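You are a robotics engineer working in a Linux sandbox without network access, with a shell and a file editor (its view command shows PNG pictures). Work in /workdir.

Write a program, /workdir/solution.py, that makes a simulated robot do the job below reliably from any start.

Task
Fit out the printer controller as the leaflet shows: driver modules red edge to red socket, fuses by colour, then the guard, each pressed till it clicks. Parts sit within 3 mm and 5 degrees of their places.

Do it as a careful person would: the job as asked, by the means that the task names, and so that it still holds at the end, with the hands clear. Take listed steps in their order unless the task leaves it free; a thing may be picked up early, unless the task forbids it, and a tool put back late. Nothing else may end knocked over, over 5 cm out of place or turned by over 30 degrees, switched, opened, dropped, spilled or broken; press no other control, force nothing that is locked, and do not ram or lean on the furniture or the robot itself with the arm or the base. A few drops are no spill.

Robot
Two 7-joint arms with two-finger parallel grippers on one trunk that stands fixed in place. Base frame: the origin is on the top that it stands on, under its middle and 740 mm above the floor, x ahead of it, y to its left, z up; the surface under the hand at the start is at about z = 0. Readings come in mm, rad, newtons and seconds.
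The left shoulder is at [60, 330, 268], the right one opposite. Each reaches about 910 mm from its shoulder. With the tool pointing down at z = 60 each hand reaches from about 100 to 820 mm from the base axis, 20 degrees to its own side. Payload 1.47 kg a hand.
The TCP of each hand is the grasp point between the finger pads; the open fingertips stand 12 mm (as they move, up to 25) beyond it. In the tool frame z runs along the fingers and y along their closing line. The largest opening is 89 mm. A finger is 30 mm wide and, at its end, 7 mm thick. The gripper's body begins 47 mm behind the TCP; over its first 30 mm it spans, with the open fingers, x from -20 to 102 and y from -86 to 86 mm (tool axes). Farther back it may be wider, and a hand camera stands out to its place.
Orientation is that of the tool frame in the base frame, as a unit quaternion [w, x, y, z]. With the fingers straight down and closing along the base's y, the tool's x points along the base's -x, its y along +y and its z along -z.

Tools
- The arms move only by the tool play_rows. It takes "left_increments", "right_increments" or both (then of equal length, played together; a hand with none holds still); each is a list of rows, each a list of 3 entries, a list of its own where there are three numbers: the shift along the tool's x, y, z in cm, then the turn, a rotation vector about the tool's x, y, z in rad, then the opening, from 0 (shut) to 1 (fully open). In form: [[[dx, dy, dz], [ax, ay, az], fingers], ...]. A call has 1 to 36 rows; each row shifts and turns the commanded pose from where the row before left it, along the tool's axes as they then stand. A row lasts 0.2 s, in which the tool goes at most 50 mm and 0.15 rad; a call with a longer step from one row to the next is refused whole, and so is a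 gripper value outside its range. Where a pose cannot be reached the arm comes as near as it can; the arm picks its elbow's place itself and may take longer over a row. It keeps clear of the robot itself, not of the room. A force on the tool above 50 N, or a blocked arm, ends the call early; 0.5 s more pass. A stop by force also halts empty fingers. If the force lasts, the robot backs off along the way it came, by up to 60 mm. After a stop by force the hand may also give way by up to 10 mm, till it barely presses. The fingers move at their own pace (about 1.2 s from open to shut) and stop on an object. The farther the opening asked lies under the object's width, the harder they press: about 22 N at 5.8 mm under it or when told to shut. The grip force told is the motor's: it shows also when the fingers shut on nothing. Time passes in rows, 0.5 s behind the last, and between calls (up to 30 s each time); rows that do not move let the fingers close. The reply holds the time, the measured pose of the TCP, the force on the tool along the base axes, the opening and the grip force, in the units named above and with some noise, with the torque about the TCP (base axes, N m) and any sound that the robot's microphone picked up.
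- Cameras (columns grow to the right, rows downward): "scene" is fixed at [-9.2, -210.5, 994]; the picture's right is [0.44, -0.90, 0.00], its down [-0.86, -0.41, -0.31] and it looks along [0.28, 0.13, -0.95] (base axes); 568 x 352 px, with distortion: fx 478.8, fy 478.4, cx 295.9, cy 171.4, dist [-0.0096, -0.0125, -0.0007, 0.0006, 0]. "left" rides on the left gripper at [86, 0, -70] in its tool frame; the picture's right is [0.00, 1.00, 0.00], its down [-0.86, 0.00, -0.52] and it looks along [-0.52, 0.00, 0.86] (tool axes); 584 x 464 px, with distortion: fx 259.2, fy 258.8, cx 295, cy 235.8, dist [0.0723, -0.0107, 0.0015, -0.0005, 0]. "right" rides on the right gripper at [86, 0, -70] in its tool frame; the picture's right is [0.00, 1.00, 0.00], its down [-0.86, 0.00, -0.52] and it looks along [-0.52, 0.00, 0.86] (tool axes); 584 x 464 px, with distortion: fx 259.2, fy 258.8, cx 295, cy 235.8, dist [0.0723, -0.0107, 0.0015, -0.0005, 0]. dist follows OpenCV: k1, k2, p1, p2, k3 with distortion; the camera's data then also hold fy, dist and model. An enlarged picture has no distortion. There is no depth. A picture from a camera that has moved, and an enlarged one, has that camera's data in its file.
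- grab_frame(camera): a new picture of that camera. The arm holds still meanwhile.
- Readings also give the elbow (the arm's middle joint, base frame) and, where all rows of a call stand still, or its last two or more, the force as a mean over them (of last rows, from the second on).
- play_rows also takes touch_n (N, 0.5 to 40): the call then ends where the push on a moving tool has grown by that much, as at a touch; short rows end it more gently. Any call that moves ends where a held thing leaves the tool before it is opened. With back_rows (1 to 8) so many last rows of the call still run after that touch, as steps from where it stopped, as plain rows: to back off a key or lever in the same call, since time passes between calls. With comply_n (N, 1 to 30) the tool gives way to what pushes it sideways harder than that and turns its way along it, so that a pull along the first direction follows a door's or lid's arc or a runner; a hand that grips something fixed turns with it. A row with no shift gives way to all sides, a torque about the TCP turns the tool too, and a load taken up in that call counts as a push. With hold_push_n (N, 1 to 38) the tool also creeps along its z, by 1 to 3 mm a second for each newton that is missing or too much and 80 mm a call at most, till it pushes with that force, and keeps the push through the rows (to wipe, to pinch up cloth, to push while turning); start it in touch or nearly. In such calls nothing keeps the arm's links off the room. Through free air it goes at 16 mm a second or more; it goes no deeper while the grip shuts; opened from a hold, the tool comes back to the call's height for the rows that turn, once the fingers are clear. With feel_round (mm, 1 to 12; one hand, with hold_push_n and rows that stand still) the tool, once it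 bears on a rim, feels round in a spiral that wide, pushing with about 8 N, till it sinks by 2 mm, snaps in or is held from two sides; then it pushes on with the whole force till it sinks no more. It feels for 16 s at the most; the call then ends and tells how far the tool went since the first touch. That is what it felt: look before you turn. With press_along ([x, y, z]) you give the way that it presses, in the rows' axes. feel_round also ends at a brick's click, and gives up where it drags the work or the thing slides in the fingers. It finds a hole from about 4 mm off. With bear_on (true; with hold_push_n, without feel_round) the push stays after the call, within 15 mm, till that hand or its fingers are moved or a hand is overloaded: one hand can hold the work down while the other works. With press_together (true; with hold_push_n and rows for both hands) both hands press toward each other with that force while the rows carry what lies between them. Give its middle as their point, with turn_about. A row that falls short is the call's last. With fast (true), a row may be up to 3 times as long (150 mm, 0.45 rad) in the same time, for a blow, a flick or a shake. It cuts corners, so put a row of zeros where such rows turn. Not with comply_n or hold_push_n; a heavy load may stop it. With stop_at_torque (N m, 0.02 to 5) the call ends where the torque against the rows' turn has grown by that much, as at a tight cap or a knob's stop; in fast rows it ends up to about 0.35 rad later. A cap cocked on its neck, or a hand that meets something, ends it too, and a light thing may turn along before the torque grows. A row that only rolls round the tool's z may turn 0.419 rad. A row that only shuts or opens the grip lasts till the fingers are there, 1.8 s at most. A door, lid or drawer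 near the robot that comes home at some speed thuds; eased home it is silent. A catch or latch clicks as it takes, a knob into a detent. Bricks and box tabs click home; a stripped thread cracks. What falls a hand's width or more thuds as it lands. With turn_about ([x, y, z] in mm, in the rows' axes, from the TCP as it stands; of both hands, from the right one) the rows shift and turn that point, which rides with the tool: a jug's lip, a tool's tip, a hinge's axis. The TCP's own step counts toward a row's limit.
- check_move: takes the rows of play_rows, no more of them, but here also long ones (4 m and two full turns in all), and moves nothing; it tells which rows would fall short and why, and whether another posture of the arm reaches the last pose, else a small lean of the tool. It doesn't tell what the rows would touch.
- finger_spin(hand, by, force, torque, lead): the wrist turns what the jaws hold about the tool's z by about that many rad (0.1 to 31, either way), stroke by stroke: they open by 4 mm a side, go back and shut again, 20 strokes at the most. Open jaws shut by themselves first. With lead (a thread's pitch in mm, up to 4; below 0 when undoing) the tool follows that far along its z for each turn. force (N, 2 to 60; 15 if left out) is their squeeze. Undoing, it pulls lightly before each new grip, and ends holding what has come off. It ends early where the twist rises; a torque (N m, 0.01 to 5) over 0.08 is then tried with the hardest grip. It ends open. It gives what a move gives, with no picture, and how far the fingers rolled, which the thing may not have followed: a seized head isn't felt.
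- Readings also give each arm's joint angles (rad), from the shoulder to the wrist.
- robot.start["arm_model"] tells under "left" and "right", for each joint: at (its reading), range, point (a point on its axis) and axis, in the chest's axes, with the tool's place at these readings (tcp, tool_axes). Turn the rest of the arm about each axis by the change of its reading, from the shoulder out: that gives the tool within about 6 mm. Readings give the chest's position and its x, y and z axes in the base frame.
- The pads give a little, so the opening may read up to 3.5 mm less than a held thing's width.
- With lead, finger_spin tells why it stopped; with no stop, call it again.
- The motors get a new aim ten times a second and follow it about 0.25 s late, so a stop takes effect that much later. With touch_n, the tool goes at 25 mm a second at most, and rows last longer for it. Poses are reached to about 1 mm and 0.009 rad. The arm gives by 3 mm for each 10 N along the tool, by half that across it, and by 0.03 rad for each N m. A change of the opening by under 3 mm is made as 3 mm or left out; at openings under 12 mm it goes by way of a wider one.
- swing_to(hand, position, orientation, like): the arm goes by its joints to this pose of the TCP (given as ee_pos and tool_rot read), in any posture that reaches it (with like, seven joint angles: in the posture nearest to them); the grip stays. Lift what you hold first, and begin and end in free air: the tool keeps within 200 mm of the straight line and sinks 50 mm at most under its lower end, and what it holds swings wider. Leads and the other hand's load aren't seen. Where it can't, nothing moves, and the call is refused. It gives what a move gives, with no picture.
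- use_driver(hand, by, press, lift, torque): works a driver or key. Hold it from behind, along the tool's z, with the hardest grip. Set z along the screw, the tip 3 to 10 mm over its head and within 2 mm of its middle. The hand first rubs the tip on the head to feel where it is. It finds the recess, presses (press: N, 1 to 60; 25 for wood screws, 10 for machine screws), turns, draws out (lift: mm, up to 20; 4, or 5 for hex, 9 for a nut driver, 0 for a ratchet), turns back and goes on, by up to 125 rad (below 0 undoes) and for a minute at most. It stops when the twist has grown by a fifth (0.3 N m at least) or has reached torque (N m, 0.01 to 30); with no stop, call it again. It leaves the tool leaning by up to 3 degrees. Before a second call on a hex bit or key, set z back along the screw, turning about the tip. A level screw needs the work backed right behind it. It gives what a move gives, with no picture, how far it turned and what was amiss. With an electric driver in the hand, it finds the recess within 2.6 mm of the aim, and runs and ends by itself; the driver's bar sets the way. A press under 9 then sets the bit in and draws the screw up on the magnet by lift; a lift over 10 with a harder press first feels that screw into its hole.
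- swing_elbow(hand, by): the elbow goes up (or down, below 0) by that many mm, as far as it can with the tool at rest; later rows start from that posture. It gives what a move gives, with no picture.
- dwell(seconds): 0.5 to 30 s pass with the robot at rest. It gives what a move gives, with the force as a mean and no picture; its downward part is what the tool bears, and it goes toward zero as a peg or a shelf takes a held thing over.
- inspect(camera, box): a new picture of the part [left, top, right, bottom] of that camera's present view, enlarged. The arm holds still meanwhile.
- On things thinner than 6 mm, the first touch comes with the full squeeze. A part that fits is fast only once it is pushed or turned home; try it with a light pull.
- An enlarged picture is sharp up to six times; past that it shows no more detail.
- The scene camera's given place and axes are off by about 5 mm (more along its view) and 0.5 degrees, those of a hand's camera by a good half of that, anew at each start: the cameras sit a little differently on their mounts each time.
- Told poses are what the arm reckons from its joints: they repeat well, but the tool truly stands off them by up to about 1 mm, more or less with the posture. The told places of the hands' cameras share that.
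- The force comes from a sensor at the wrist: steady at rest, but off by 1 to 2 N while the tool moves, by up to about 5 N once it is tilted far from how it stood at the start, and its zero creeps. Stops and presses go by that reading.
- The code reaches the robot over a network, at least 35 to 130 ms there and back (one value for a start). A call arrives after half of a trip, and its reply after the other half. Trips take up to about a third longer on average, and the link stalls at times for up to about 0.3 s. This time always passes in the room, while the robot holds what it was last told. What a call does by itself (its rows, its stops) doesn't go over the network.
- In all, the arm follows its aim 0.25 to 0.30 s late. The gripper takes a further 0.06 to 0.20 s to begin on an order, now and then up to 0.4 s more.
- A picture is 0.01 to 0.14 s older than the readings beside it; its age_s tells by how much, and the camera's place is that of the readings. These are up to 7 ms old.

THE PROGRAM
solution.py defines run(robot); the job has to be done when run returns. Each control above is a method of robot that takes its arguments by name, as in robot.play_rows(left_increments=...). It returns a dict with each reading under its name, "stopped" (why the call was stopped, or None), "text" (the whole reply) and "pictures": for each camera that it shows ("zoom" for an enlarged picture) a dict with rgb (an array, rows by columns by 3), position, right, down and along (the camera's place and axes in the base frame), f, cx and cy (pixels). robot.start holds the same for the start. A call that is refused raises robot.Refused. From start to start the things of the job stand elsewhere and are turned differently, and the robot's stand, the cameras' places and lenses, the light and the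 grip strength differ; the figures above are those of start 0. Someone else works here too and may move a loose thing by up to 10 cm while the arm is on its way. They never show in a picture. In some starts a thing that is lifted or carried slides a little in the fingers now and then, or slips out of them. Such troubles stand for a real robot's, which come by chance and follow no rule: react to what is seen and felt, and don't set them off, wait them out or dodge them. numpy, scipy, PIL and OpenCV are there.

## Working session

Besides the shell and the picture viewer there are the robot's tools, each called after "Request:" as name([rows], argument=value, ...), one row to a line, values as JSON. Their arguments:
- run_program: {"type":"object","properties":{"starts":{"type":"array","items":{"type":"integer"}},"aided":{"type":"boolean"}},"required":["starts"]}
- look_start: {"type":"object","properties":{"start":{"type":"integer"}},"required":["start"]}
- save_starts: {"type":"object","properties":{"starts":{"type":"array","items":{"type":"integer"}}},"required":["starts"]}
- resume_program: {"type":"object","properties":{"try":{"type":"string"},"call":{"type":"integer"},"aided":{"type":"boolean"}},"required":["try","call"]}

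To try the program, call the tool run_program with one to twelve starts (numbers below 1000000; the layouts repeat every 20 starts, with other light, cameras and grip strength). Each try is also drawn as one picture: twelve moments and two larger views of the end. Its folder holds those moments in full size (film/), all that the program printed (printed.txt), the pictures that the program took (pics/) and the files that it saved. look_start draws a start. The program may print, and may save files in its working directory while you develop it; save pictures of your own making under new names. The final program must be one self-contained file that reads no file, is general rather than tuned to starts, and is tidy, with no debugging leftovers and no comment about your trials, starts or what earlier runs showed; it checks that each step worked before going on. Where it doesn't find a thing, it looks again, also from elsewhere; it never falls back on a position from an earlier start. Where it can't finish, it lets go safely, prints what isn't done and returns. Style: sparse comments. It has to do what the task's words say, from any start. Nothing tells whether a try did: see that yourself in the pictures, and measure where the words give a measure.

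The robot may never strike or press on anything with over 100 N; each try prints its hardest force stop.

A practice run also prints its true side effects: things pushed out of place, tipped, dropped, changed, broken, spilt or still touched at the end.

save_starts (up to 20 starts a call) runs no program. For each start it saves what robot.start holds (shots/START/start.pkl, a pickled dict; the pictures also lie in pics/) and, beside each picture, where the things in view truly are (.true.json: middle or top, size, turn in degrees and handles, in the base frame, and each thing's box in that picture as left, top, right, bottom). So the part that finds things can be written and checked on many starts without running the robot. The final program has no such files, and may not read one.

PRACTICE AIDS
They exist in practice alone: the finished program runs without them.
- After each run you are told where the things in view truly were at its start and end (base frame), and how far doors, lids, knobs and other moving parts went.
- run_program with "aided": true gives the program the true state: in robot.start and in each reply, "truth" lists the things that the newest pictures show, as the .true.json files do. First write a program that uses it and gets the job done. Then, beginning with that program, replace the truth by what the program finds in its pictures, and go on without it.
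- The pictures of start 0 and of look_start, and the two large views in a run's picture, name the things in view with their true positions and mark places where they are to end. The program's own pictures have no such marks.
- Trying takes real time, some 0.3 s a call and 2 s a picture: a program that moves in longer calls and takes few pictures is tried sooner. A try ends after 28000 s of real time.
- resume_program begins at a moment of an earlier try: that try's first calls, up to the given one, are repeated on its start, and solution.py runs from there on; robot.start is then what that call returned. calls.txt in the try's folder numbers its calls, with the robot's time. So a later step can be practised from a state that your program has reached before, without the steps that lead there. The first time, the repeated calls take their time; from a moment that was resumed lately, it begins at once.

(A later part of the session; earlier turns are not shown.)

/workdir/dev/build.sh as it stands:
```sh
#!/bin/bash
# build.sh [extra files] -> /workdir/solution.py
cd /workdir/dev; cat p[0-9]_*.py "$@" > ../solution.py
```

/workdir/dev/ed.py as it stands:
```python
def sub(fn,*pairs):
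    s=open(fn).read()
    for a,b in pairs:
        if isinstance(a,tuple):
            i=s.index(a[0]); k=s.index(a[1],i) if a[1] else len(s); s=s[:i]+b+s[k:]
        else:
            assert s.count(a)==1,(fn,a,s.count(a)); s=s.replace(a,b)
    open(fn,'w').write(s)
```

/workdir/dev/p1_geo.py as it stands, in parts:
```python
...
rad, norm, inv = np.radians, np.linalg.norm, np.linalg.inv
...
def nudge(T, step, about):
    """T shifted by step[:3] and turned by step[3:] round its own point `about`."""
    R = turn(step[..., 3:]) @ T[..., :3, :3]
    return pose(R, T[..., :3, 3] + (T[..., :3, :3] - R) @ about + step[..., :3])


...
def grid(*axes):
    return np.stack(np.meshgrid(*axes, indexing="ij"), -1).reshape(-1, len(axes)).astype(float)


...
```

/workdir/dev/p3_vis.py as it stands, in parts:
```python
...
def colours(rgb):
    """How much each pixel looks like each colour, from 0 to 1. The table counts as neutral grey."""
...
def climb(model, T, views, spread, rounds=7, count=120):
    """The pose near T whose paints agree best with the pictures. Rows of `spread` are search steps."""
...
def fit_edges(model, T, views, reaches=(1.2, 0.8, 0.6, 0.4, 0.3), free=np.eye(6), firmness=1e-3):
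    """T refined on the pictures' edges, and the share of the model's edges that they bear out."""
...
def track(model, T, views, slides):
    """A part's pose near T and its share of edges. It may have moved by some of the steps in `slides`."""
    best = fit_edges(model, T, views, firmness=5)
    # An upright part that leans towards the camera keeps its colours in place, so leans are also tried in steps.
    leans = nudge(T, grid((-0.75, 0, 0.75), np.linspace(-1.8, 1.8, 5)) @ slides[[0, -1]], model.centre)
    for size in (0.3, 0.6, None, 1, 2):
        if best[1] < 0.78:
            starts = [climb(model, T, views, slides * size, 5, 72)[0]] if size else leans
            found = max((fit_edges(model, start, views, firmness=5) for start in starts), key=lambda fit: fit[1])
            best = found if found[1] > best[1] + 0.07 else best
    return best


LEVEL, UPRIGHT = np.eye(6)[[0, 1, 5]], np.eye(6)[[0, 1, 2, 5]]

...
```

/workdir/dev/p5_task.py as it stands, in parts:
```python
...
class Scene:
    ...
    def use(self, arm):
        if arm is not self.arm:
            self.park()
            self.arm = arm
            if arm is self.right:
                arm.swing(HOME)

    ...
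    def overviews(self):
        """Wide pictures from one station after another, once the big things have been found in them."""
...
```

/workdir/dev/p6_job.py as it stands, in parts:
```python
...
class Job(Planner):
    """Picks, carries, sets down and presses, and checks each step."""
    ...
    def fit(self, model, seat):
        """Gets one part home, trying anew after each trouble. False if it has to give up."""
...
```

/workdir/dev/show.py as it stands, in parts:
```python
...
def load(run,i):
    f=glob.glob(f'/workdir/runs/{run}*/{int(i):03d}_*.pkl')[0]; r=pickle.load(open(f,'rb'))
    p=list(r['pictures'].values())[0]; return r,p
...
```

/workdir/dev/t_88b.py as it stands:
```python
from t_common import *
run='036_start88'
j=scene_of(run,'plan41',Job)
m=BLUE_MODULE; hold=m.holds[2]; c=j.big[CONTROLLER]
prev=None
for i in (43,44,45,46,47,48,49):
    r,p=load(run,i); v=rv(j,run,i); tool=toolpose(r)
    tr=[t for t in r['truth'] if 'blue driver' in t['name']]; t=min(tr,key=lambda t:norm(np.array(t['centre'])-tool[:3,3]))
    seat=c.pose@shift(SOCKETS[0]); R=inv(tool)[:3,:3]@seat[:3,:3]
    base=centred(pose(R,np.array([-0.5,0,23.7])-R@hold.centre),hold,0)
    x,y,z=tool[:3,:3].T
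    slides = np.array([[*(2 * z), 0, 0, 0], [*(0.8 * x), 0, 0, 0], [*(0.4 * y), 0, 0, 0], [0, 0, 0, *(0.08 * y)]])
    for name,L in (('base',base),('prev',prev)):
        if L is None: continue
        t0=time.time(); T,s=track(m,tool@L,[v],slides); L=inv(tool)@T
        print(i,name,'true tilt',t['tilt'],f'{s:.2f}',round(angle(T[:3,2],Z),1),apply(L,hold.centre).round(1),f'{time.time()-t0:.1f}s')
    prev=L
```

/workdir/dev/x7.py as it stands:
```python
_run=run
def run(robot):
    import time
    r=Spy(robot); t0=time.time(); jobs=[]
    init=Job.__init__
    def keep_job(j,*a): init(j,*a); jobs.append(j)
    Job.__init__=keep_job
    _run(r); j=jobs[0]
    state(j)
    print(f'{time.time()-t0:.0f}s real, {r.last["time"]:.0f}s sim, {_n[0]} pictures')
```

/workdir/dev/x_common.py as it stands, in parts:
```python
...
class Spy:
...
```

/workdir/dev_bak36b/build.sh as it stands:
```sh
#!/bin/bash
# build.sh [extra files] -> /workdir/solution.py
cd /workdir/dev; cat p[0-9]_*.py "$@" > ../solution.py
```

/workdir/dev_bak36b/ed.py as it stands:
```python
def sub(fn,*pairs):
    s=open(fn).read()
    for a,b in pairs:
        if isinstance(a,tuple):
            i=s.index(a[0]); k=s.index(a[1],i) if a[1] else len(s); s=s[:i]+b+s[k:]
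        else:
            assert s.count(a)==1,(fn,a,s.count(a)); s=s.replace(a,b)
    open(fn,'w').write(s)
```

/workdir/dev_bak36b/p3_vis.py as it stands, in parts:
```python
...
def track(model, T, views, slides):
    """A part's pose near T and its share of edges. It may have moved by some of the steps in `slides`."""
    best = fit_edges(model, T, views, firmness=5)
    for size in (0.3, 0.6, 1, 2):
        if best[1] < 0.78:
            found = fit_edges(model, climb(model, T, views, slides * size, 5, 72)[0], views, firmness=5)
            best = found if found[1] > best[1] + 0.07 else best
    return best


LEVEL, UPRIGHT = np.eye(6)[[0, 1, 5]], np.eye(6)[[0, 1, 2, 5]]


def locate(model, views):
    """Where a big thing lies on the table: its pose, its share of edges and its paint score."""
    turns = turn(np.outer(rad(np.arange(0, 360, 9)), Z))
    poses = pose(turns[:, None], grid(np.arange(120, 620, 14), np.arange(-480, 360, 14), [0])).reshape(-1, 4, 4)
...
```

Request:
save_starts(starts=[220,221,222,223,224,225,226,227,228,229,230,231,232,233,234,235,236,237,238,239])

```text
shots/220: start.pkl, pics/000_scene.true.json, pics/000_right.true.json, pics/000_left.true.json
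shots/221: start.pkl, pics/000_scene.true.json, pics/000_right.true.json, pics/000_left.true.json
shots/222: start.pkl, pics/000_scene.true.json, pics/000_right.true.json, pics/000_left.true.json
shots/223: start.pkl, pics/000_scene.true.json, pics/000_right.true.json, pics/000_left.true.json
shots/224: start.pkl, pics/000_scene.true.json, pics/000_right.true.json, pics/000_left.true.json
shots/225: start.pkl, pics/000_scene.true.json, pics/000_right.true.json, pics/000_left.true.json
shots/226: start.pkl, pics/000_scene.true.json, pics/000_right.true.json, pics/000_left.true.json
shots/227: start.pkl, pics/000_scene.true.json, pics/000_right.true.json, pics/000_left.true.json
shots/228: start.pkl, pics/000_scene.true.json, pics/000_right.true.json, pics/000_left.true.json
shots/229: start.pkl, pics/000_scene.true.json, pics/000_right.true.json, pics/000_left.true.json
shots/230: start.pkl, pics/000_scene.true.json, pics/000_right.true.json, pics/000_left.true.json
shots/231: start.pkl, pics/000_scene.true.json, pics/000_right.true.json, pics/000_left.true.json
shots/232: start.pkl, pics/000_scene.true.json, pics/000_right.true.json, pics/000_left.true.json
shots/233: start.pkl, pics/000_scene.true.json, pics/000_right.true.json, pics/000_left.true.json
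shots/234: start.pkl, pics/000_scene.true.json, pics/000_right.true.json, pics/000_left.true.json
shots/235: start.pkl, pics/000_scene.true.json, pics/000_right.true.json, pics/000_left.true.json
shots/236: start.pkl, pics/000_scene.true.json, pics/000_right.true.json, pics/000_left.true.json
shots/237: start.pkl, pics/000_scene.true.json, pics/000_right.true.json, pics/000_left.true.json
shots/238: start.pkl, pics/000_scene.true.json, pics/000_right.true.json, pics/000_left.true.json
shots/239: start.pkl, pics/000_scene.true.json, pics/000_right.true.json, pics/000_left.true.json
```

Request:
save_starts(starts=[240,241,242,243,244,245,246,247,248,249,250,251,252,253,254,255,256,257,258,259])

```text
shots/240: start.pkl, pics/000_scene.true.json, pics/000_right.true.json, pics/000_left.true.json
shots/241: start.pkl, pics/000_scene.true.json, pics/000_right.true.json, pics/000_left.true.json
shots/242: start.pkl, pics/000_scene.true.json, pics/000_right.true.json, pics/000_left.true.json
shots/243: start.pkl, pics/000_scene.true.json, pics/000_right.true.json, pics/000_left.true.json
shots/244: start.pkl, pics/000_scene.true.json, pics/000_right.true.json, pics/000_left.true.json
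shots/245: start.pkl, pics/000_scene.true.json, pics/000_right.true.json, pics/000_left.true.json
shots/246: start.pkl, pics/000_scene.true.json, pics/000_right.true.json, pics/000_left.true.json
shots/247: start.pkl, pics/000_scene.true.json, pics/000_right.true.json, pics/000_left.true.json
shots/248: start.pkl, pics/000_scene.true.json, pics/000_right.true.json, pics/000_left.true.json
shots/249: start.pkl, pics/000_scene.true.json, pics/000_right.true.json, pics/000_left.true.json
shots/250: start.pkl, pics/000_scene.true.json, pics/000_right.true.json, pics/000_left.true.json
shots/251: start.pkl, pics/000_scene.true.json, pics/000_right.true.json, pics/000_left.true.json
shots/252: start.pkl, pics/000_scene.true.json, pics/000_right.true.json, pics/000_left.true.json
shots/253: start.pkl, pics/000_scene.true.json, pics/000_right.true.json, pics/000_left.true.json
shots/254: start.pkl, pics/000_scene.true.json, pics/000_right.true.json, pics/000_left.true.json
shots/255: start.pkl, pics/000_scene.true.json, pics/000_right.true.json, pics/000_left.true.json
shots/256: start.pkl, pics/000_scene.true.json, pics/000_right.true.json, pics/000_left.true.json
shots/257: start.pkl, pics/000_scene.true.json, pics/000_right.true.json, pics/000_left.true.json
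shots/258: start.pkl, pics/000_scene.true.json, pics/000_right.true.json, pics/000_left.true.json
shots/259: start.pkl, pics/000_scene.true.json, pics/000_right.true.json, pics/000_left.true.json
```

```bash
cd /workdir; python3 - <<'EOF'
import pickle,numpy as np
R={s:pickle.load(open(f'shots/{s}/start.pkl','rb')) for s in range(200,260)}
keys={'ly':lambda r:r['left_ee_pos'][1],'lx':lambda r:r['left_ee_pos'][0],'lz':lambda r:r['left_ee_pos'][2],'ry':lambda r:r['right_ee_pos'][1],'rx':lambda r:r['right_ee_pos'][0],'rz':lambda r:r['right_ee_pos'][2],
'gap':lambda r:np.linalg.norm(np.subtract(r['left_ee_pos'],r['right_ee_pos'])),'lq7':lambda r:r['left_joint angles'][6],'rq7':lambda r:r['right_joint angles'][6],'rq1':lambda r:r['right_joint angles'][0],'lq1':lambda r:r['left_joint angles'][0],'r330':lambda r:abs(r['right_ee_pos'][1]+345)}
for k,f in keys.items():
    o=sorted(R,key=lambda s:f(R[s])); print(k,[(s,round(float(f(R[s])),1)) for s in o[:3]+o[-3:]])
for s in R:
    r=R[s]
    if -400<r['right_ee_pos'][1]<-325: print(s,r['right_ee_pos'],r['right_joint angles'])
EOF
```

```text
ly [(211, -60.5), (231, -59.1), (248, -27.9), (238, 304.4), (219, 310.8), (256, 341.4)]
lx [(214, 327.1), (216, 348.0), (205, 360.5), (244, 495.4), (238, 497.1), (228, 498.1)]
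lz [(235, 230.4), (202, 251.2), (238, 254.5), (224, 359.7), (214, 359.8), (217, 361.0)]
ry [(210, -670.9), (231, -528.0), (211, -492.8), (258, -65.2), (237, -48.0), (259, -46.4)]
rx [(210, 269.9), (227, 323.4), (253, 329.9), (202, 451.7), (230, 452.8), (256, 486.0)]
rz [(204, 252.7), (232, 253.8), (200, 254.4), (211, 355.0), (214, 357.7), (227, 359.9)]
gap [(212, 252.1), (203, 270.1), (247, 276.8), (208, 512.5), (255, 517.8), (210, 756.1)]
lq7 [(219, -2.9), (238, -2.8), (239, -2.8), (231, -2.3), (211, -2.3), (256, 2.8)]
rq7 [(230, -2.7), (256, -2.6), (206, -2.6), (226, 2.6), (250, 2.6), (246, 2.7)]
rq1 [(210, -1.8), (208, -1.3), (255, -1.2), (238, 1.4), (252, 1.4), (216, 1.5)]
lq1 [(256, -1.0), (244, 0.2), (200, 0.2), (218, 1.4), (232, 1.4), (258, 1.4)]
r330 [(206, 22.8), (235, 32.1), (230, 33.5), (237, 297.0), (259, 298.6), (210, 325.9)]
226 [395.7, -386.0, 285.1] [-1.009, -0.628, 0.658, 2.307, 0.375, 1.37, 2.613]
246 [434.5, -385.8, 261.9] [-0.998, -0.456, 0.73, 2.262, 0.314, 1.244, 2.716]
250 [414.5, -390.7, 268.0] [-1.018, -0.541, 0.7, 2.3, 0.353, 1.292, 2.648]
```

```bash
cd /workdir/dev; cat > x14.py <<'EOF'

def run(robot):
    r=Spy(robot); j=Job(r); j.use(j.left); a=np.round(j.right.joints,1).tolist(); next(j.overviews()); print('ok',a,np.round(j.left.joints,1).tolist())
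EOF
./build.sh x_common.py x6.py x14.py
```

```text
(no output)
```

Request:
run_program(starts=[256,117,210,211,235,206,246,259,212], aided=true)

```text
start 256: the program ran to its end; ended at 23 s after 12 calls; force stops 0; side effects: none; picture: runs/043_start256/film.png
truly, at the start (base frame, mm): printer controller middle [268.0, -71.0, 40.0], turned -167.0 degrees; blue driver module middle [297.0, 136.0, 22.0], turned -84.0 degrees; blue driver module middle [230.0, 42.0, 16.0], turned 72.0 degrees; blue driver module middle [322.0, 55.0, 16.0], turned 31.0 degrees; gold driver module middle [224.0, 149.0, 16.0], turned -68.0 degrees; red blade fuse middle [377.0, 78.0, 2.0], turned -157.0 degrees; blue blade fuse middle [359.0, 176.0, 8.0], turned 49.0 degrees; board guard middle [281.0, -271.0, 20.0], turned 97.0 degrees; controller leaflet middle [493.0, -130.0, 133.0], turned -90.0 degrees; module board middle [285.0, 105.0, 10.0], turned -84.0 degrees; guard board middle [273.0, -290.0, 5.0], turned -93.0 degrees
truly, at the end (base frame, mm): printer controller middle [268.0, -71.0, 40.0], turned -167.0 degrees; blue driver module middle [297.0, 136.0, 22.0], turned -84.0 degrees; blue driver module middle [230.0, 42.0, 16.0], turned 72.0 degrees; blue driver module middle [322.0, 55.0, 16.0], turned 31.0 degrees; gold driver module middle [224.0, 149.0, 16.0], turned -68.0 degrees; red blade fuse middle [377.0, 78.0, 2.0], turned -157.0 degrees; blue blade fuse middle [359.0, 176.0, 8.0], turned 49.0 degrees; board guard middle [281.0, -271.0, 20.0], turned 97.0 degrees; module board middle [285.0, 105.0, 10.0], turned -84.0 degrees; controller leaflet middle [493.0, -130.0, 133.0], turned -90.0 degrees; guard board middle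 [273.0, -290.0, 5.0], turned -93.0 degrees
ok [0.9, -1.1, -1.0, 1.9, -0.9, 1.9, -1.0] [0.7, -0.3, 0.3, 2.1, 0.1, 1.4, -2.2]

start 117: the program ran to its end; ended at 16 s after 11 calls; force stops 0; side effects: none; picture: runs/043_start117/film.png
truly, at the start (base frame, mm): printer controller middle [242.0, -90.0, 40.0], turned -100.0 degrees; blue driver module middle [265.0, 140.0, 22.0], turned -92.0 degrees; blue driver module middle [184.0, 85.0, 16.0], turned -111.0 degrees; blue driver module middle [240.0, 77.0, 16.0], turned -69.0 degrees; gold driver module middle [236.0, 173.0, 16.0], turned -174.0 degrees; red blade fuse middle [298.0, 102.0, 11.0], turned -92.0 degrees; blue blade fuse middle [305.0, 178.0, 7.0], turned 178.0 degrees; board guard middle [239.0, -375.0, 20.0], turned -59.0 degrees; controller leaflet middle [471.0, -114.0, 133.0], turned -94.0 degrees; module board middle [249.0, 110.0, 10.0], turned -92.0 degrees; guard board middle [216.0, -330.0, 5.0], turned -82.0 degrees
truly, at the end (base frame, mm): printer controller middle [242.0, -90.0, 40.0], turned -100.0 degrees; blue driver module middle [265.0, 140.0, 22.0], turned -92.0 degrees; blue driver module middle [184.0, 85.0, 16.0], turned -111.0 degrees; blue driver module middle [240.0, 77.0, 16.0], turned -69.0 degrees; gold driver module middle [236.0, 173.0, 16.0], turned -174.0 degrees; red blade fuse middle [298.0, 102.0, 11.0], turned -92.0 degrees; blue blade fuse middle [305.0, 178.0, 7.0], turned 178.0 degrees; board guard middle [239.0, -375.0, 20.0], turned -59.0 degrees; controller leaflet middle [471.0, -114.0, 133.0], turned -94.0 degrees; module board middle [249.0, 110.0, 10.0], turned -92.0 degrees
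ok [0.9, -1.1, -1.0, 1.9, -0.9, 1.9, -1.0] [1.5, -0.3, -0.4, 2.1, -0.1, 1.4, -2.0]

start 210: the program ran to its end; ended at 18 s after 11 calls; force stops 0; side effects: none; picture: runs/043_start210/film.png
truly, at the start (base frame, mm): printer controller middle [203.0, -172.0, 40.0], turned 166.0 degrees; blue driver module middle [246.0, 68.0, 16.0], turned 102.0 degrees; blue driver module middle [151.0, -36.0, 12.0], turned -177.0 degrees; blue driver module middle [258.0, -67.0, 7.0], turned 101.0 degrees; gold driver module middle [153.0, 90.0, 7.0], turned -45.0 degrees; red blade fuse middle [336.0, -54.0, 2.0], turned -113.0 degrees; blue blade fuse middle [337.0, 2.0, 2.0], turned -122.0 degrees; board guard middle [197.0, -478.0, 20.0], turned -134.0 degrees; module board middle [240.0, 15.0, 10.0], turned -90.0 degrees; controller leaflet middle [471.0, -169.0, 133.0], turned -85.0 degrees; guard board middle [223.0, -387.0, 5.0], turned -71.0 degrees
truly, at the end (base frame, mm): printer controller middle [203.0, -172.0, 40.0], turned 166.0 degrees; blue driver module middle [246.0, 68.0, 16.0], turned 102.0 degrees; blue driver module middle [151.0, -36.0, 12.0], turned -177.0 degrees; blue driver module middle [258.0, -67.0, 7.0], turned 101.0 degrees; gold driver module middle [153.0, 90.0, 7.0], turned -45.0 degrees; red blade fuse middle [336.0, -54.0, 2.0], turned -113.0 degrees; blue blade fuse middle [337.0, 2.0, 2.0], turned -122.0 degrees; board guard middle [197.0, -478.0, 20.0], turned -134.0 degrees; module board middle [240.0, 15.0, 10.0], turned -90.0 degrees; controller leaflet middle [471.0, -169.0, 133.0], turned -85.0 degrees; guard board middle [223.0, -387.0, 5.0], turned -71.0 degrees
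ok [0.9, -1.1, -1.0, 1.9, -0.9, 1.9, -1.0] [0.8, -0.3, 0.2, 2.1, 0.1, 1.4, -2.1]

start 211: the program ran to its end; ended at 17 s after 11 calls; force stops 0; side effects: none; picture: runs/043_start211/film.png
truly, at the start (base frame, mm): printer controller middle [242.0, -250.0, 40.0], turned -82.0 degrees; blue driver module middle [289.0, 45.0, 12.0], turned 80.0 degrees; blue driver module middle [192.0, -120.0, 12.0], turned -92.0 degrees; blue driver module middle [262.0, -82.0, 16.0], turned -177.0 degrees; gold driver module middle [201.0, -28.0, 16.0], turned 178.0 degrees; red blade fuse middle [299.0, -96.0, 11.0], turned 167.0 degrees; blue blade fuse middle [329.0, -14.0, 2.0], turned -26.0 degrees; board guard middle [214.0, -466.0, 20.0], turned -31.0 degrees; controller leaflet middle [469.0, -318.0, 133.0], turned -97.0 degrees; module board middle [240.0, -35.0, 10.0], turned -90.0 degrees; guard board middle [218.0, -494.0, 5.0], turned -115.0 degrees
truly, at the end (base frame, mm): printer controller middle [242.0, -250.0, 40.0], turned -82.0 degrees; blue driver module middle [289.0, 45.0, 12.0], turned 80.0 degrees; blue driver module middle [192.0, -120.0, 12.0], turned -92.0 degrees; blue driver module middle [262.0, -82.0, 16.0], turned -177.0 degrees; gold driver module middle [201.0, -28.0, 16.0], turned 178.0 degrees; red blade fuse middle [299.0, -96.0, 11.0], turned 167.0 degrees; blue blade fuse middle [329.0, -14.0, 2.0], turned -26.0 degrees; board guard middle [214.0, -466.0, 20.0], turned -31.0 degrees; module board middle [240.0, -35.0, 10.0], turned -90.0 degrees; guard board middle [218.0, -494.0, 5.0], turned -115.0 degrees; controller leaflet middle [469.0, -318.0, 133.0], turned -97.0 degrees
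ok [0.9, -1.1, -1.0, 1.9, -0.9, 1.9, -1.0] [0.8, -0.3, 0.2, 2.1, 0.0, 1.4, -2.1]

start 235: the program ran to its end; ended at 15 s after 11 calls; force stops 0; side effects: none; picture: runs/043_start235/film.png
truly, at the start (base frame, mm): printer controller middle [216.0, -192.0, 40.0], turned -88.0 degrees; blue driver module middle [255.0, 45.0, 22.0], turned -90.0 degrees; blue driver module middle [176.0, -82.0, 10.0], turned -68.0 degrees; blue driver module middle [250.0, -72.0, 10.0], turned -83.0 degrees; gold driver module middle [205.0, 45.0, 22.0], turned -90.0 degrees; red blade fuse middle [275.0, 20.0, 11.0], turned 28.0 degrees; blue blade fuse middle [295.0, 45.0, 20.0], turned -90.0 degrees; board guard middle [246.0, -459.0, 20.0], turned -85.0 degrees; controller leaflet middle [458.0, -179.0, 133.0], turned -91.0 degrees; module board middle [240.0, 15.0, 10.0], turned -90.0 degrees; guard board middle [267.0, -416.0, 5.0], turned -95.0 degrees
truly, at the end (base frame, mm): printer controller middle [216.0, -192.0, 40.0], turned -88.0 degrees; blue driver module middle [255.0, 45.0, 22.0], turned -90.0 degrees; blue driver module middle [176.0, -82.0, 10.0], turned -68.0 degrees; blue driver module middle [250.0, -72.0, 10.0], turned -83.0 degrees; gold driver module middle [205.0, 45.0, 22.0], turned -90.0 degrees; red blade fuse middle [275.0, 20.0, 11.0], turned 28.0 degrees; blue blade fuse middle [295.0, 45.0, 20.0], turned -90.0 degrees; board guard middle [246.0, -459.0, 20.0], turned -85.0 degrees; module board middle [240.0, 15.0, 10.0], turned -90.0 degrees; controller leaflet middle [458.0, -179.0, 133.0], turned -91.0 degrees; guard board middle [267.0, -416.0, 5.0], turned -95.0 degrees
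ok [0.9, -1.1, -1.0, 1.9, -0.9, 1.9, -1.0] [0.6, -0.3, 0.3, 2.1, 0.1, 1.4, -2.2]

start 206: the program ran to its end; ended at 15 s after 11 calls; force stops 0; side effects: none; picture: runs/043_start206/film.png
truly, at the start (base frame, mm): printer controller middle [219.0, -211.0, 40.0], turned -89.0 degrees; blue driver module middle [235.0, 32.0, 16.0], turned 110.0 degrees; blue driver module middle [178.0, -34.0, 16.0], turned -149.0 degrees; blue driver module middle [282.0, -33.0, 16.0], turned -35.0 degrees; gold driver module middle [170.0, 4.0, 16.0], turned -92.0 degrees; red blade fuse middle [311.0, -67.0, 2.0], turned -5.0 degrees; blue blade fuse middle [334.0, 21.0, 2.0], turned -32.0 degrees; board guard middle [257.0, -510.0, 20.0], turned -11.0 degrees; controller leaflet middle [440.0, -209.0, 133.0], turned -92.0 degrees; guard board middle [243.0, -429.0, 5.0], turned -90.0 degrees; module board middle [240.0, 15.0, 10.0], turned -90.0 degrees
truly, at the end (base frame, mm): printer controller middle [219.0, -211.0, 40.0], turned -89.0 degrees; blue driver module middle [235.0, 32.0, 16.0], turned 110.0 degrees; blue driver module middle [178.0, -34.0, 16.0], turned -149.0 degrees; blue driver module middle [282.0, -33.0, 16.0], turned -35.0 degrees; gold driver module middle [170.0, 4.0, 16.0], turned -92.0 degrees; red blade fuse middle [311.0, -67.0, 2.0], turned -5.0 degrees; blue blade fuse middle [334.0, 21.0, 2.0], turned -32.0 degrees; board guard middle [257.0, -510.0, 20.0], turned -11.0 degrees; module board middle [240.0, 15.0, 10.0], turned -90.0 degrees; controller leaflet middle [440.0, -209.0, 133.0], turned -92.0 degrees; guard board middle [243.0, -429.0, 5.0], turned -90.0 degrees
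ok [0.9, -1.1, -1.0, 1.9, -0.9, 1.9, -1.0] [0.6, -0.3, 0.4, 2.1, 0.1, 1.4, -2.2]

start 246: the program ran to its end; ended at 17 s after 11 calls; force stops 0; side effects: none; picture: runs/043_start246/film.png
truly, at the start (base frame, mm): printer controller middle [219.0, -211.0, 40.0], turned -89.0 degrees; blue driver module middle [235.0, 32.0, 16.0], turned 110.0 degrees; blue driver module middle [178.0, -34.0, 16.0], turned -149.0 degrees; blue driver module middle [282.0, -33.0, 16.0], turned -35.0 degrees; gold driver module middle [170.0, 4.0, 16.0], turned -92.0 degrees; red blade fuse middle [311.0, -67.0, 2.0], turned -5.0 degrees; blue blade fuse middle [334.0, 21.0, 2.0], turned -32.0 degrees; board guard middle [257.0, -510.0, 20.0], turned -11.0 degrees; controller leaflet middle [440.0, -208.0, 133.0], turned -92.0 degrees; guard board middle [244.0, -429.0, 5.0], turned -90.0 degrees; module board middle [240.0, 15.0, 10.0], turned -90.0 degrees
truly, at the end (base frame, mm): printer controller middle [219.0, -211.0, 40.0], turned -89.0 degrees; blue driver module middle [235.0, 32.0, 16.0], turned 110.0 degrees; blue driver module middle [178.0, -34.0, 16.0], turned -149.0 degrees; blue driver module middle [282.0, -33.0, 16.0], turned -35.0 degrees; gold driver module middle [170.0, 4.0, 16.0], turned -92.0 degrees; red blade fuse middle [311.0, -67.0, 2.0], turned -5.0 degrees; blue blade fuse middle [334.0, 21.0, 2.0], turned -32.0 degrees; board guard middle [257.0, -510.0, 20.0], turned -11.0 degrees; module board middle [240.0, 15.0, 10.0], turned -90.0 degrees; controller leaflet middle [440.0, -208.0, 133.0], turned -92.0 degrees; guard board middle [244.0, -429.0, 5.0], turned -90.0 degrees
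ok [0.9, -1.1, -1.0, 1.9, -0.9, 1.9, -1.0] [0.7, -0.3, 0.3, 2.1, 0.1, 1.4, -2.2]

start 259: the program ran to its end; ended at 14 s after 11 calls; force stops 0; side effects: none; picture: runs/043_start259/film.png
truly, at the start (base frame, mm): printer controller middle [279.0, -65.0, 40.0], turned -176.0 degrees; blue driver module middle [324.0, 206.0, 7.0], turned 70.0 degrees; blue driver module middle [224.0, 89.0, 16.0], turned -11.0 degrees; blue driver module middle [302.0, 76.0, 22.0], turned -94.0 degrees; gold driver module middle [204.0, 145.0, 11.0], turned 166.0 degrees; red blade fuse middle [340.0, 104.0, 11.0], turned -98.0 degrees; blue blade fuse middle [389.0, 132.0, 2.0], turned -171.0 degrees; board guard middle [279.0, -308.0, 20.0], turned 120.0 degrees; controller leaflet middle [523.0, -79.0, 133.0], turned -82.0 degrees; module board middle [289.0, 107.0, 10.0], turned -94.0 degrees
truly, at the end (base frame, mm): printer controller middle [279.0, -65.0, 40.0], turned -176.0 degrees; blue driver module middle [324.0, 206.0, 7.0], turned 70.0 degrees; blue driver module middle [224.0, 89.0, 16.0], turned -11.0 degrees; blue driver module middle [302.0, 76.0, 22.0], turned -94.0 degrees; gold driver module middle [204.0, 145.0, 11.0], turned 166.0 degrees; red blade fuse middle [340.0, 104.0, 11.0], turned -98.0 degrees; blue blade fuse middle [389.0, 132.0, 2.0], turned -171.0 degrees; board guard middle [279.0, -308.0, 20.0], turned 120.0 degrees; module board middle [289.0, 107.0, 10.0], turned -94.0 degrees; controller leaflet middle [523.0, -79.0, 133.0], turned -82.0 degrees; guard board middle [274.0, -370.0, 5.0], turned -96.0 degrees
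ok [0.9, -1.1, -1.0, 1.9, -0.9, 1.9, -1.0] [1.4, -0.3, -0.3, 2.0, -0.1, 1.4, -2.0]

start 212: the program ran to its end; ended at 14 s after 11 calls; force stops 0; side effects: none; picture: runs/043_start212/film.png
truly, at the start (base frame, mm): printer controller middle [265.0, -108.0, 40.0], turned -88.0 degrees; blue driver module middle [292.0, 225.0, 7.0], turned 17.0 degrees; blue driver module middle [189.0, 67.0, 10.0], turned -165.0 degrees; blue driver module middle [298.0, 26.0, 10.0], turned -111.0 degrees; gold driver module middle [203.0, 113.0, 12.0], turned -178.0 degrees; red blade fuse middle [365.0, 67.0, 11.0], turned -118.0 degrees; blue blade fuse middle [347.0, 107.0, 11.0], turned -164.0 degrees; board guard middle [290.0, -363.0, 20.0], turned -110.0 degrees; controller leaflet middle [511.0, 35.0, 133.0], turned -95.0 degrees; module board middle [290.0, 115.0, 10.0], turned -90.0 degrees; guard board middle [257.0, -336.0, 5.0], turned -76.0 degrees
truly, at the end (base frame, mm): printer controller middle [265.0, -108.0, 40.0], turned -88.0 degrees; blue driver module middle [292.0, 225.0, 7.0], turned 17.0 degrees; blue driver module middle [189.0, 67.0, 10.0], turned -165.0 degrees; blue driver module middle [298.0, 26.0, 10.0], turned -111.0 degrees; gold driver module middle [203.0, 113.0, 12.0], turned -178.0 degrees; red blade fuse middle [365.0, 67.0, 11.0], turned -118.0 degrees; blue blade fuse middle [347.0, 107.0, 11.0], turned -164.0 degrees; board guard middle [290.0, -363.0, 20.0], turned -110.0 degrees; controller leaflet middle [511.0, 35.0, 133.0], turned -95.0 degrees; module board middle [290.0, 115.0, 10.0], turned -90.0 degrees
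ok [0.9, -1.1, -1.0, 1.9, -0.9, 1.9, -1.0] [1.2, -0.3, -0.2, 2.1, -0.0, 1.4, -2.0]
```

```bash
cd /workdir/dev; grep -c "turned in the fingers" ../runs/0{29,34,36,39}_*/log.txt | grep -v ":0"; for s in 103 109 114; do echo == $s; grep -n "turned in the fingers" -B22 ../runs/039_start$s/log.txt | grep -v "^\S*\[" | grep "track\|check_held 0\|check_held 1\|plan\|TROUB" | cut -c1-170; grep -n "turned in the fingers" -A25 ../runs/039_start$s/log.txt | grep "track\|< check_held\|< line_up" | cut -c1-140; done
```

```text
../runs/029_start45/log.txt:1
../runs/029_start47/log.txt:1
../runs/029_start51/log.txt:1
../runs/036_start96/log.txt:1
../runs/039_start103/log.txt:1
../runs/039_start109/log.txt:1
../runs/039_start114/log.txt:1
== 103
729-   track blue fuse 0.81 d=[-0.45 -0.23 -0.02] 0.4deg zoom#104
736-   track blue fuse 0.64 d=[ 0.58 -0.15 -0.62] 6.7deg zoom#105
737-< check_held 1s G [-12.4  -0.2  26.1] turned 6.6
746-   track blue fuse 0.69 d=[-1.   -0.02 -1.12] 8.7deg zoom#106
747-< check_held 0s G [-12.1   0.3  27.4] turned 2.2
749:!!! TROUBLE in line_up: the blue fuse has turned in the fingers z#106
758-   track blue fuse 0.84 d=[ 0.   -0.14 -0.  ] 0.9deg zoom#109
759-< check_held 6s G [-12.1   0.3  27.4] turned 2.1
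769-   track blue fuse 0.86 d=[-0.01  0.09 -0.04] 1.0deg zoom#110
770-< check_held 0s G [-12.1   0.3  27.4] turned 2.1
== 109
859-   track blue fuse 0.44 d=[0.03 0.01 0.02] 0.3deg zoom#114
860-< check_held 1s G [ 0.4  0.3 21.3] turned 0.3
868-   track blue fuse 0.51 d=[-0.01  0.01  0.01] 0.3deg zoom#115
869-< check_held 1s G [ 0.4  0.3 21.3] turned 0.3
875-   track blue fuse 0.53 d=[ 0.01 -0.01 -0.  ] 8.2deg zoom#116
876-< check_held 1s G [ 0.8  0.3 21.3] turned 8.5
878:!!! TROUBLE in line_up: the blue fuse has turned in the fingers z#116
887-   track blue fuse 0.52 d=[ 0.02 -0.06  0.01] 8.3deg zoom#119
888-< check_held 6s G [ 0.4  0.3 21.3] turned 0.4
897-   track blue fuse 0.51 d=[-0.02  0.03  0.02] 0.2deg zoom#120
898-< check_held 1s G [ 0.4  0.3 21.3] turned 0.2
== 114
1129-< check_held 1s G [-1.2  0.6 22.2] turned 0.7
1137-   track blue fuse 0.56 d=[0.08 0.03 0.02] 0.3deg zoom#177
1138-< check_held 0s G [-1.2  0.3 22.2] turned 0.5
1142-   track blue fuse 0.67 d=[ 0.69  0.11 -0.77] 4.0deg zoom#178
1143-< check_held 0s G [-1.  -0.4 23. ] turned 4.5
1148-   track blue fuse 0.64 d=[ 0.09 -0.04  1.47] 8.2deg zoom#179
1149-< check_held 0s G [-1.3  0.2 21.5] turned 3.8
1151:!!! TROUBLE in line_up: the blue fuse has turned in the fingers z#179
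1160-   track blue fuse 0.56 d=[-0.    0.01 -0.  ] 0.4deg zoom#182
1161-< check_held 7s G [-1.3  0.3 21.5] turned 3.7
1170-   track blue fuse 0.59 d=[-0.15  0.13 -1.37] 0.3deg zoom#183
1171-< check_held 0s G [-1.2  0.5 22.9] turned 3.5
1175-   track blue fuse 0.62 d=[ 0.05 -0.22  1.48] 4.2deg zoom#184
1176-< check_held 0s G [-1.   0.3 21.4] turned 0.7
```

```bash
cd /workdir/dev; for r in 036 039; do echo "== $r"; for d in ../runs/${r}_*; do awk -v d=${d##*start} '/^> check_held/{c=1;next} c&&/track/{deg=$(NF-1); sub("deg","",deg); if(deg+0>3) printf "%s:%s%s %s/%s%s  ", d,substr($2,1,1),substr($3,1,1),$4,deg,$NF; c=0}' $d/log.txt | sed 's/zoom//g'; done; echo; done
```

```text
== 036
70:bf 0.87/3.8#202  81:bm 0.80/4.0#49  81:rf 0.70/4.2#83  85:rf 0.64/3.9#68  87:bf 0.78/3.5#120  88:bm 0.74/4.2#48  88:bm 0.65/11.2#52  88:bm 0.79/7.0#53  88:bm 0.79/4.7#171  90:gm 0.78/3.9#122  90:rf 0.81/6.7#142  91:bm 0.74/10.5#39  91:og 0.51/5.3#160  96:rf 0.86/12.3#91  96:rf 0.78/8.0#92  96:rf 0.73/13.2#102  96:bf 0.74/3.1#153  96:bf 0.61/5.5#156  97:rf 0.84/3.6#78  97:rf 0.93/3.1#79  97:rf 0.67/5.8#86  97:bf 0.86/4.9#92  98:bm 0.77/5.4#160  
== 039
102:bm 0.86/3.7#81  102:og 0.55/4.9#171  102:og 0.86/5.0#174  103:bf 0.64/6.7#105  103:bf 0.69/8.7#106  106:bm 0.81/4.1#28  106:gm 0.85/8.3#71  108:rf 0.73/4.0#86  108:rf 0.82/3.6#87  108:bf 0.95/4.0#103  109:bm 0.76/3.9#34  109:rf 0.58/8.1#90  109:bf 0.53/8.2#116  109:bf 0.52/8.3#119  112:rf 0.71/8.4#106  112:rf 0.71/8.4#107  112:bf 0.77/4.1#123  112:bf 0.75/3.5#124  113:bf 0.82/4.1#89  114:bm 0.71/12.1#29  114:bm 0.78/6.8#34  114:bm 0.75/4.5#85  114:rf 0.86/3.9#152  114:bf 0.67/4.0#178  114:bf 0.64/8.2#179  114:bf 0.62/4.2#184  118:bm 0.71/7.3#86  119:gm 0.81/4.4#61  
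```

```bash
cd /workdir/dev; cat > /tmp/e4.py <<'EOF'
from ed import sub
sub('p3_vis.py',(('''    # An upright part that leans towards''','''LEVEL, UPRIGHT ='''),'''    for size in (0.3, 0.6, 1, 2):
        if best[1] < 0.78:
            found = fit_edges(model, climb(model, T, views, slides * size, 5, 72)[0], views, firmness=5)
            best = found if found[1] > best[1] + 0.07 else best
    if best[1] >= 0.78:
        return best
    # A lean towards the camera hardly moves the colours. It shows only as a clearly better fit of the edges.
    leans = nudge(T, grid((-0.75, 0, 0.75), np.linspace(-1.8, 1.8, 5)) @ slides[[0, -1]], model.centre)
    found = max((fit_edges(model, lean, views, firmness=5) for lean in leans), key=lambda fit: fit[1])
    return found if found[1] > max(best[1] + 0.11, 0.75) else best


'''))
EOF
PYTHONPATH=. python3 /tmp/e4.py; grep -n "^def track" -A19 p3_vis.py; python3 t_88b.py; for s in 102 103; do grep -n "right arm was stopped" -B8 -A14 ../runs/039_start$s/log.txt | sed -e 's/ el=[0-9]* q=\[[^]]*\]//' | cut -c1-150; echo; done
```

```text
270:def track(model, T, views, slides):
271-    """A part's pose near T and its share of edges. It may have moved by some of the steps in `slides`."""
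272-    best = fit_edges(model, T, views, firmness=5)
273-    for size in (0.3, 0.6, 1, 2):
274-        if best[1] < 0.78:
275-            found = fit_edges(model, climb(model, T, views, slides * size, 5, 72)[0], views, firmness=5)
276-            best = found if found[1] > best[1] + 0.07 else best
277-    if best[1] >= 0.78:
278-        return best
279-    # A lean towards the camera hardly moves the colours. It shows only as a clearly better fit of the edges.
280-    leans = nudge(T, grid((-0.75, 0, 0.75), np.linspace(-1.8, 1.8, 5)) @ slides[[0, -1]], model.centre)
281-    found = max((fit_edges(model, lean, views, firmness=5) for lean in leans), key=lambda fit: fit[1])
282-    return found if found[1] > max(best[1] + 0.11, 0.75) else best
283-
284-
285-LEVEL, UPRIGHT = np.eye(6)[[0, 1, 5]], np.eye(6)[[0, 1, 2, 5]]
286-
287-
288-def locate(model, views):
289-    """Where a big thing lies on the table: its pose, its share of edges and its paint score."""
43 base true tilt 0 0.91 0.1 [-0.5  0.  23.7] 0.0s
44 base true tilt 1 0.86 0.6 [-0.5  0.  23.7] 0.0s
45 base true tilt 7 0.79 8.1 [-0.5  0.  23.7] 0.7s
46 base true tilt 7 0.79 8.2 [-0.5  0.  23.7] 0.4s
47 base true tilt 7 0.77 8.3 [-0.5  0.1 23.7] 0.4s
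48 base true tilt 1 0.90 0.4 [-0.4  0.  22.3] 0.3s
49 base true tilt 3 0.71 0.8 [-0.7  0.1 23. ] 0.4s
1013-[760] r 11  t=1351.9 p=[248.8, -364.6, 79.6] w=23.1/0 F=[-0.1, 0.1, 0.8]  
1014-[761] r 5 {'touch_n': 5} t=1353.5 p=[248.6, -364.9, 66.0] w=23.1/0 F=[0.0, 0.1, 0.8]  
1015-   track orange guard 0.89 d=[-0.26 -0.02  0.06] 0.5deg zoom#153
1016-[763] r 6 {'touch_n': 4} t=1355.3 p=[248.4, -365.3, 51.9] w=23.1/0 F=[-0.2, 0.3, 1.0]  
1017-[764] r 13 {'touch_n': 3.5} t=1359.0 p=[248.8, -365.4, 41.9] w=23.1/0 F=[-0.1, 0.2, 0.8]  
1018-[765] r 4  t=1360.8 p=[248.9, -365.4, 41.9] w=14.1/24 F=[0.1, 0.2, 0.7]  
1019-[766] r 7  t=1362.8 p=[248.4, -365.2, 66.5] w=14.1/24 F=[-0.2, 0.0, -0.5]  
1020-[767] r 5  t=1364.0 p=[248.7, -365.2, 87.2] w=4.8/0 F=[0.1, 0.1, 0.7] stopped in row 5 (right hand): the held thing left the tool; the commanded 
1021:!!! TROUBLE in pick: the right arm was stopped: stopped in row 5 (right hand): the held thing left the tool; the commanded pose is now the measur
1022-> recover z#154
1023-[768] r 4  t=1365.6 p=[248.6, -365.2, 87.1] w=9.7/0 F=[-0.1, 0.0, 0.8]  
1024-[769] r 7  t=1367.5 p=[248.8, -365.1, 112.8] w=9.7/0 F=[-0.1, 0.1, 0.3]  
1025-[770] r 6  t=1369.3 p=[248.5, -365.2, 142.5] w=9.7/0 F=[0.0, 0.0, 0.7]  
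1026-< recover 3s 
1027-> use z#154
1028-< use 0s 
1029-> take z#154
1030-> survey z#154
1031-[772] r 27  t=1375.4 p=[300.4, -190.1, 330.1] w=9.7/0 F=[0.0, 0.1, 0.7]  
1032-   locate controller 0.12 5 [416.  38.  39.] zoom#155
1033-[776] r 19  t=1382.7 p=[259.3, -89.7, 329.6] w=9.7/0 F=[-0.1, 0.2, 0.7]  
1034-   locate controller 0.65 55 [278. -71.  39.] zoom#157
1035-[788] r 16  t=1394.9 p=[246.1, -350.6, 121.9] w=88.9/0 F=[-0.2, 0.1, 0.7]  

984-   track orange guard 0.96 d=[-0.24 -0.05  0.03] 0.4deg zoom#152
985-[724] r 6 {'touch_n': 4} t=1294.2 p=[289.6, -455.4, 51.9] w=23.1/0 F=[0.1, 0.5, -0.1]  
986-[725] r 6  t=1296.0 p=[288.5, -454.8, 52.1] w=23.1/0 F=[0.2, 0.1, -0.3]  
987-[726] r 6  t=1297.8 p=[288.7, -454.9, 51.7] w=23.1/0 F=[0.6, 0.5, -0.3]  
988-[727] r 11 {'touch_n': 3.5} t=1300.7 p=[288.8, -455.2, 42.7] w=23.1/0 F=[0.3, 0.1, -0.4]  
989-[728] r 4  t=1302.5 p=[288.8, -455.4, 42.7] w=14.1/24 F=[0.6, 0.6, -0.3]  
990-[729] r 7  t=1304.5 p=[289.2, -456.2, 67.8] w=14.1/24 F=[0.1, 0.4, -1.3]  
991-[730] r 5  t=1305.9 p=[288.7, -455.9, 87.6] w=4.8/0 F=[0.5, 0.2, -0.4] stopped in row 5 (right hand): the held thing left the tool; the commanded 
992:!!! TROUBLE in pick: the right arm was stopped: stopped in row 5 (right hand): the held thing left the tool; the commanded pose is now the measure
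993-> recover z#153
994-[731] r 4  t=1307.5 p=[288.9, -456.1, 87.8] w=9.6/0 F=[0.5, 0.2, -0.5]  
995-[732] r 7  t=1309.5 p=[288.4, -455.4, 112.8] w=9.6/0 F=[0.1, 0.2, -0.6]  
996-[733] r 6  t=1311.4 p=[288.6, -455.6, 142.9] w=9.6/0 F=[0.5, 0.0, -0.9]  
997-< recover 4s 
998-> use z#153
999-< use 0s 
1000-> take z#153
1001-> survey z#153
1002-[735] r 27  t=1317.6 p=[299.7, -189.9, 330.4] w=9.6/0 F=[0.0, 0.2, -0.8]  
1003-   locate controller 0.71 72 [ 221. -178.   39.] zoom#154
1004-[748] r 11  t=1326.5 p=[307.7, -457.2, 121.1] w=88.5/0 F=[0.3, 0.5, -0.5]  
1005-[751] r 19  t=1331.1 p=[315.4, -496.4, 121.4] w=88.5/0 F=[0.3, 0.6, -0.2]  
1006-   find orange guard 2 [ 292. -469.   13.] 0.77 742 tilt 1 zoom#165
```

```bash
cd /workdir/dev; awk 'length>120' p*.py; ./build.sh x_common.py x6.py x7.py; rm -rf ../dev_bak44; cp -r /workdir/dev ../dev_bak44; df -h /workdir | tail -1
```

```text
/dev/vda        252G   23G   59G  29% /
```

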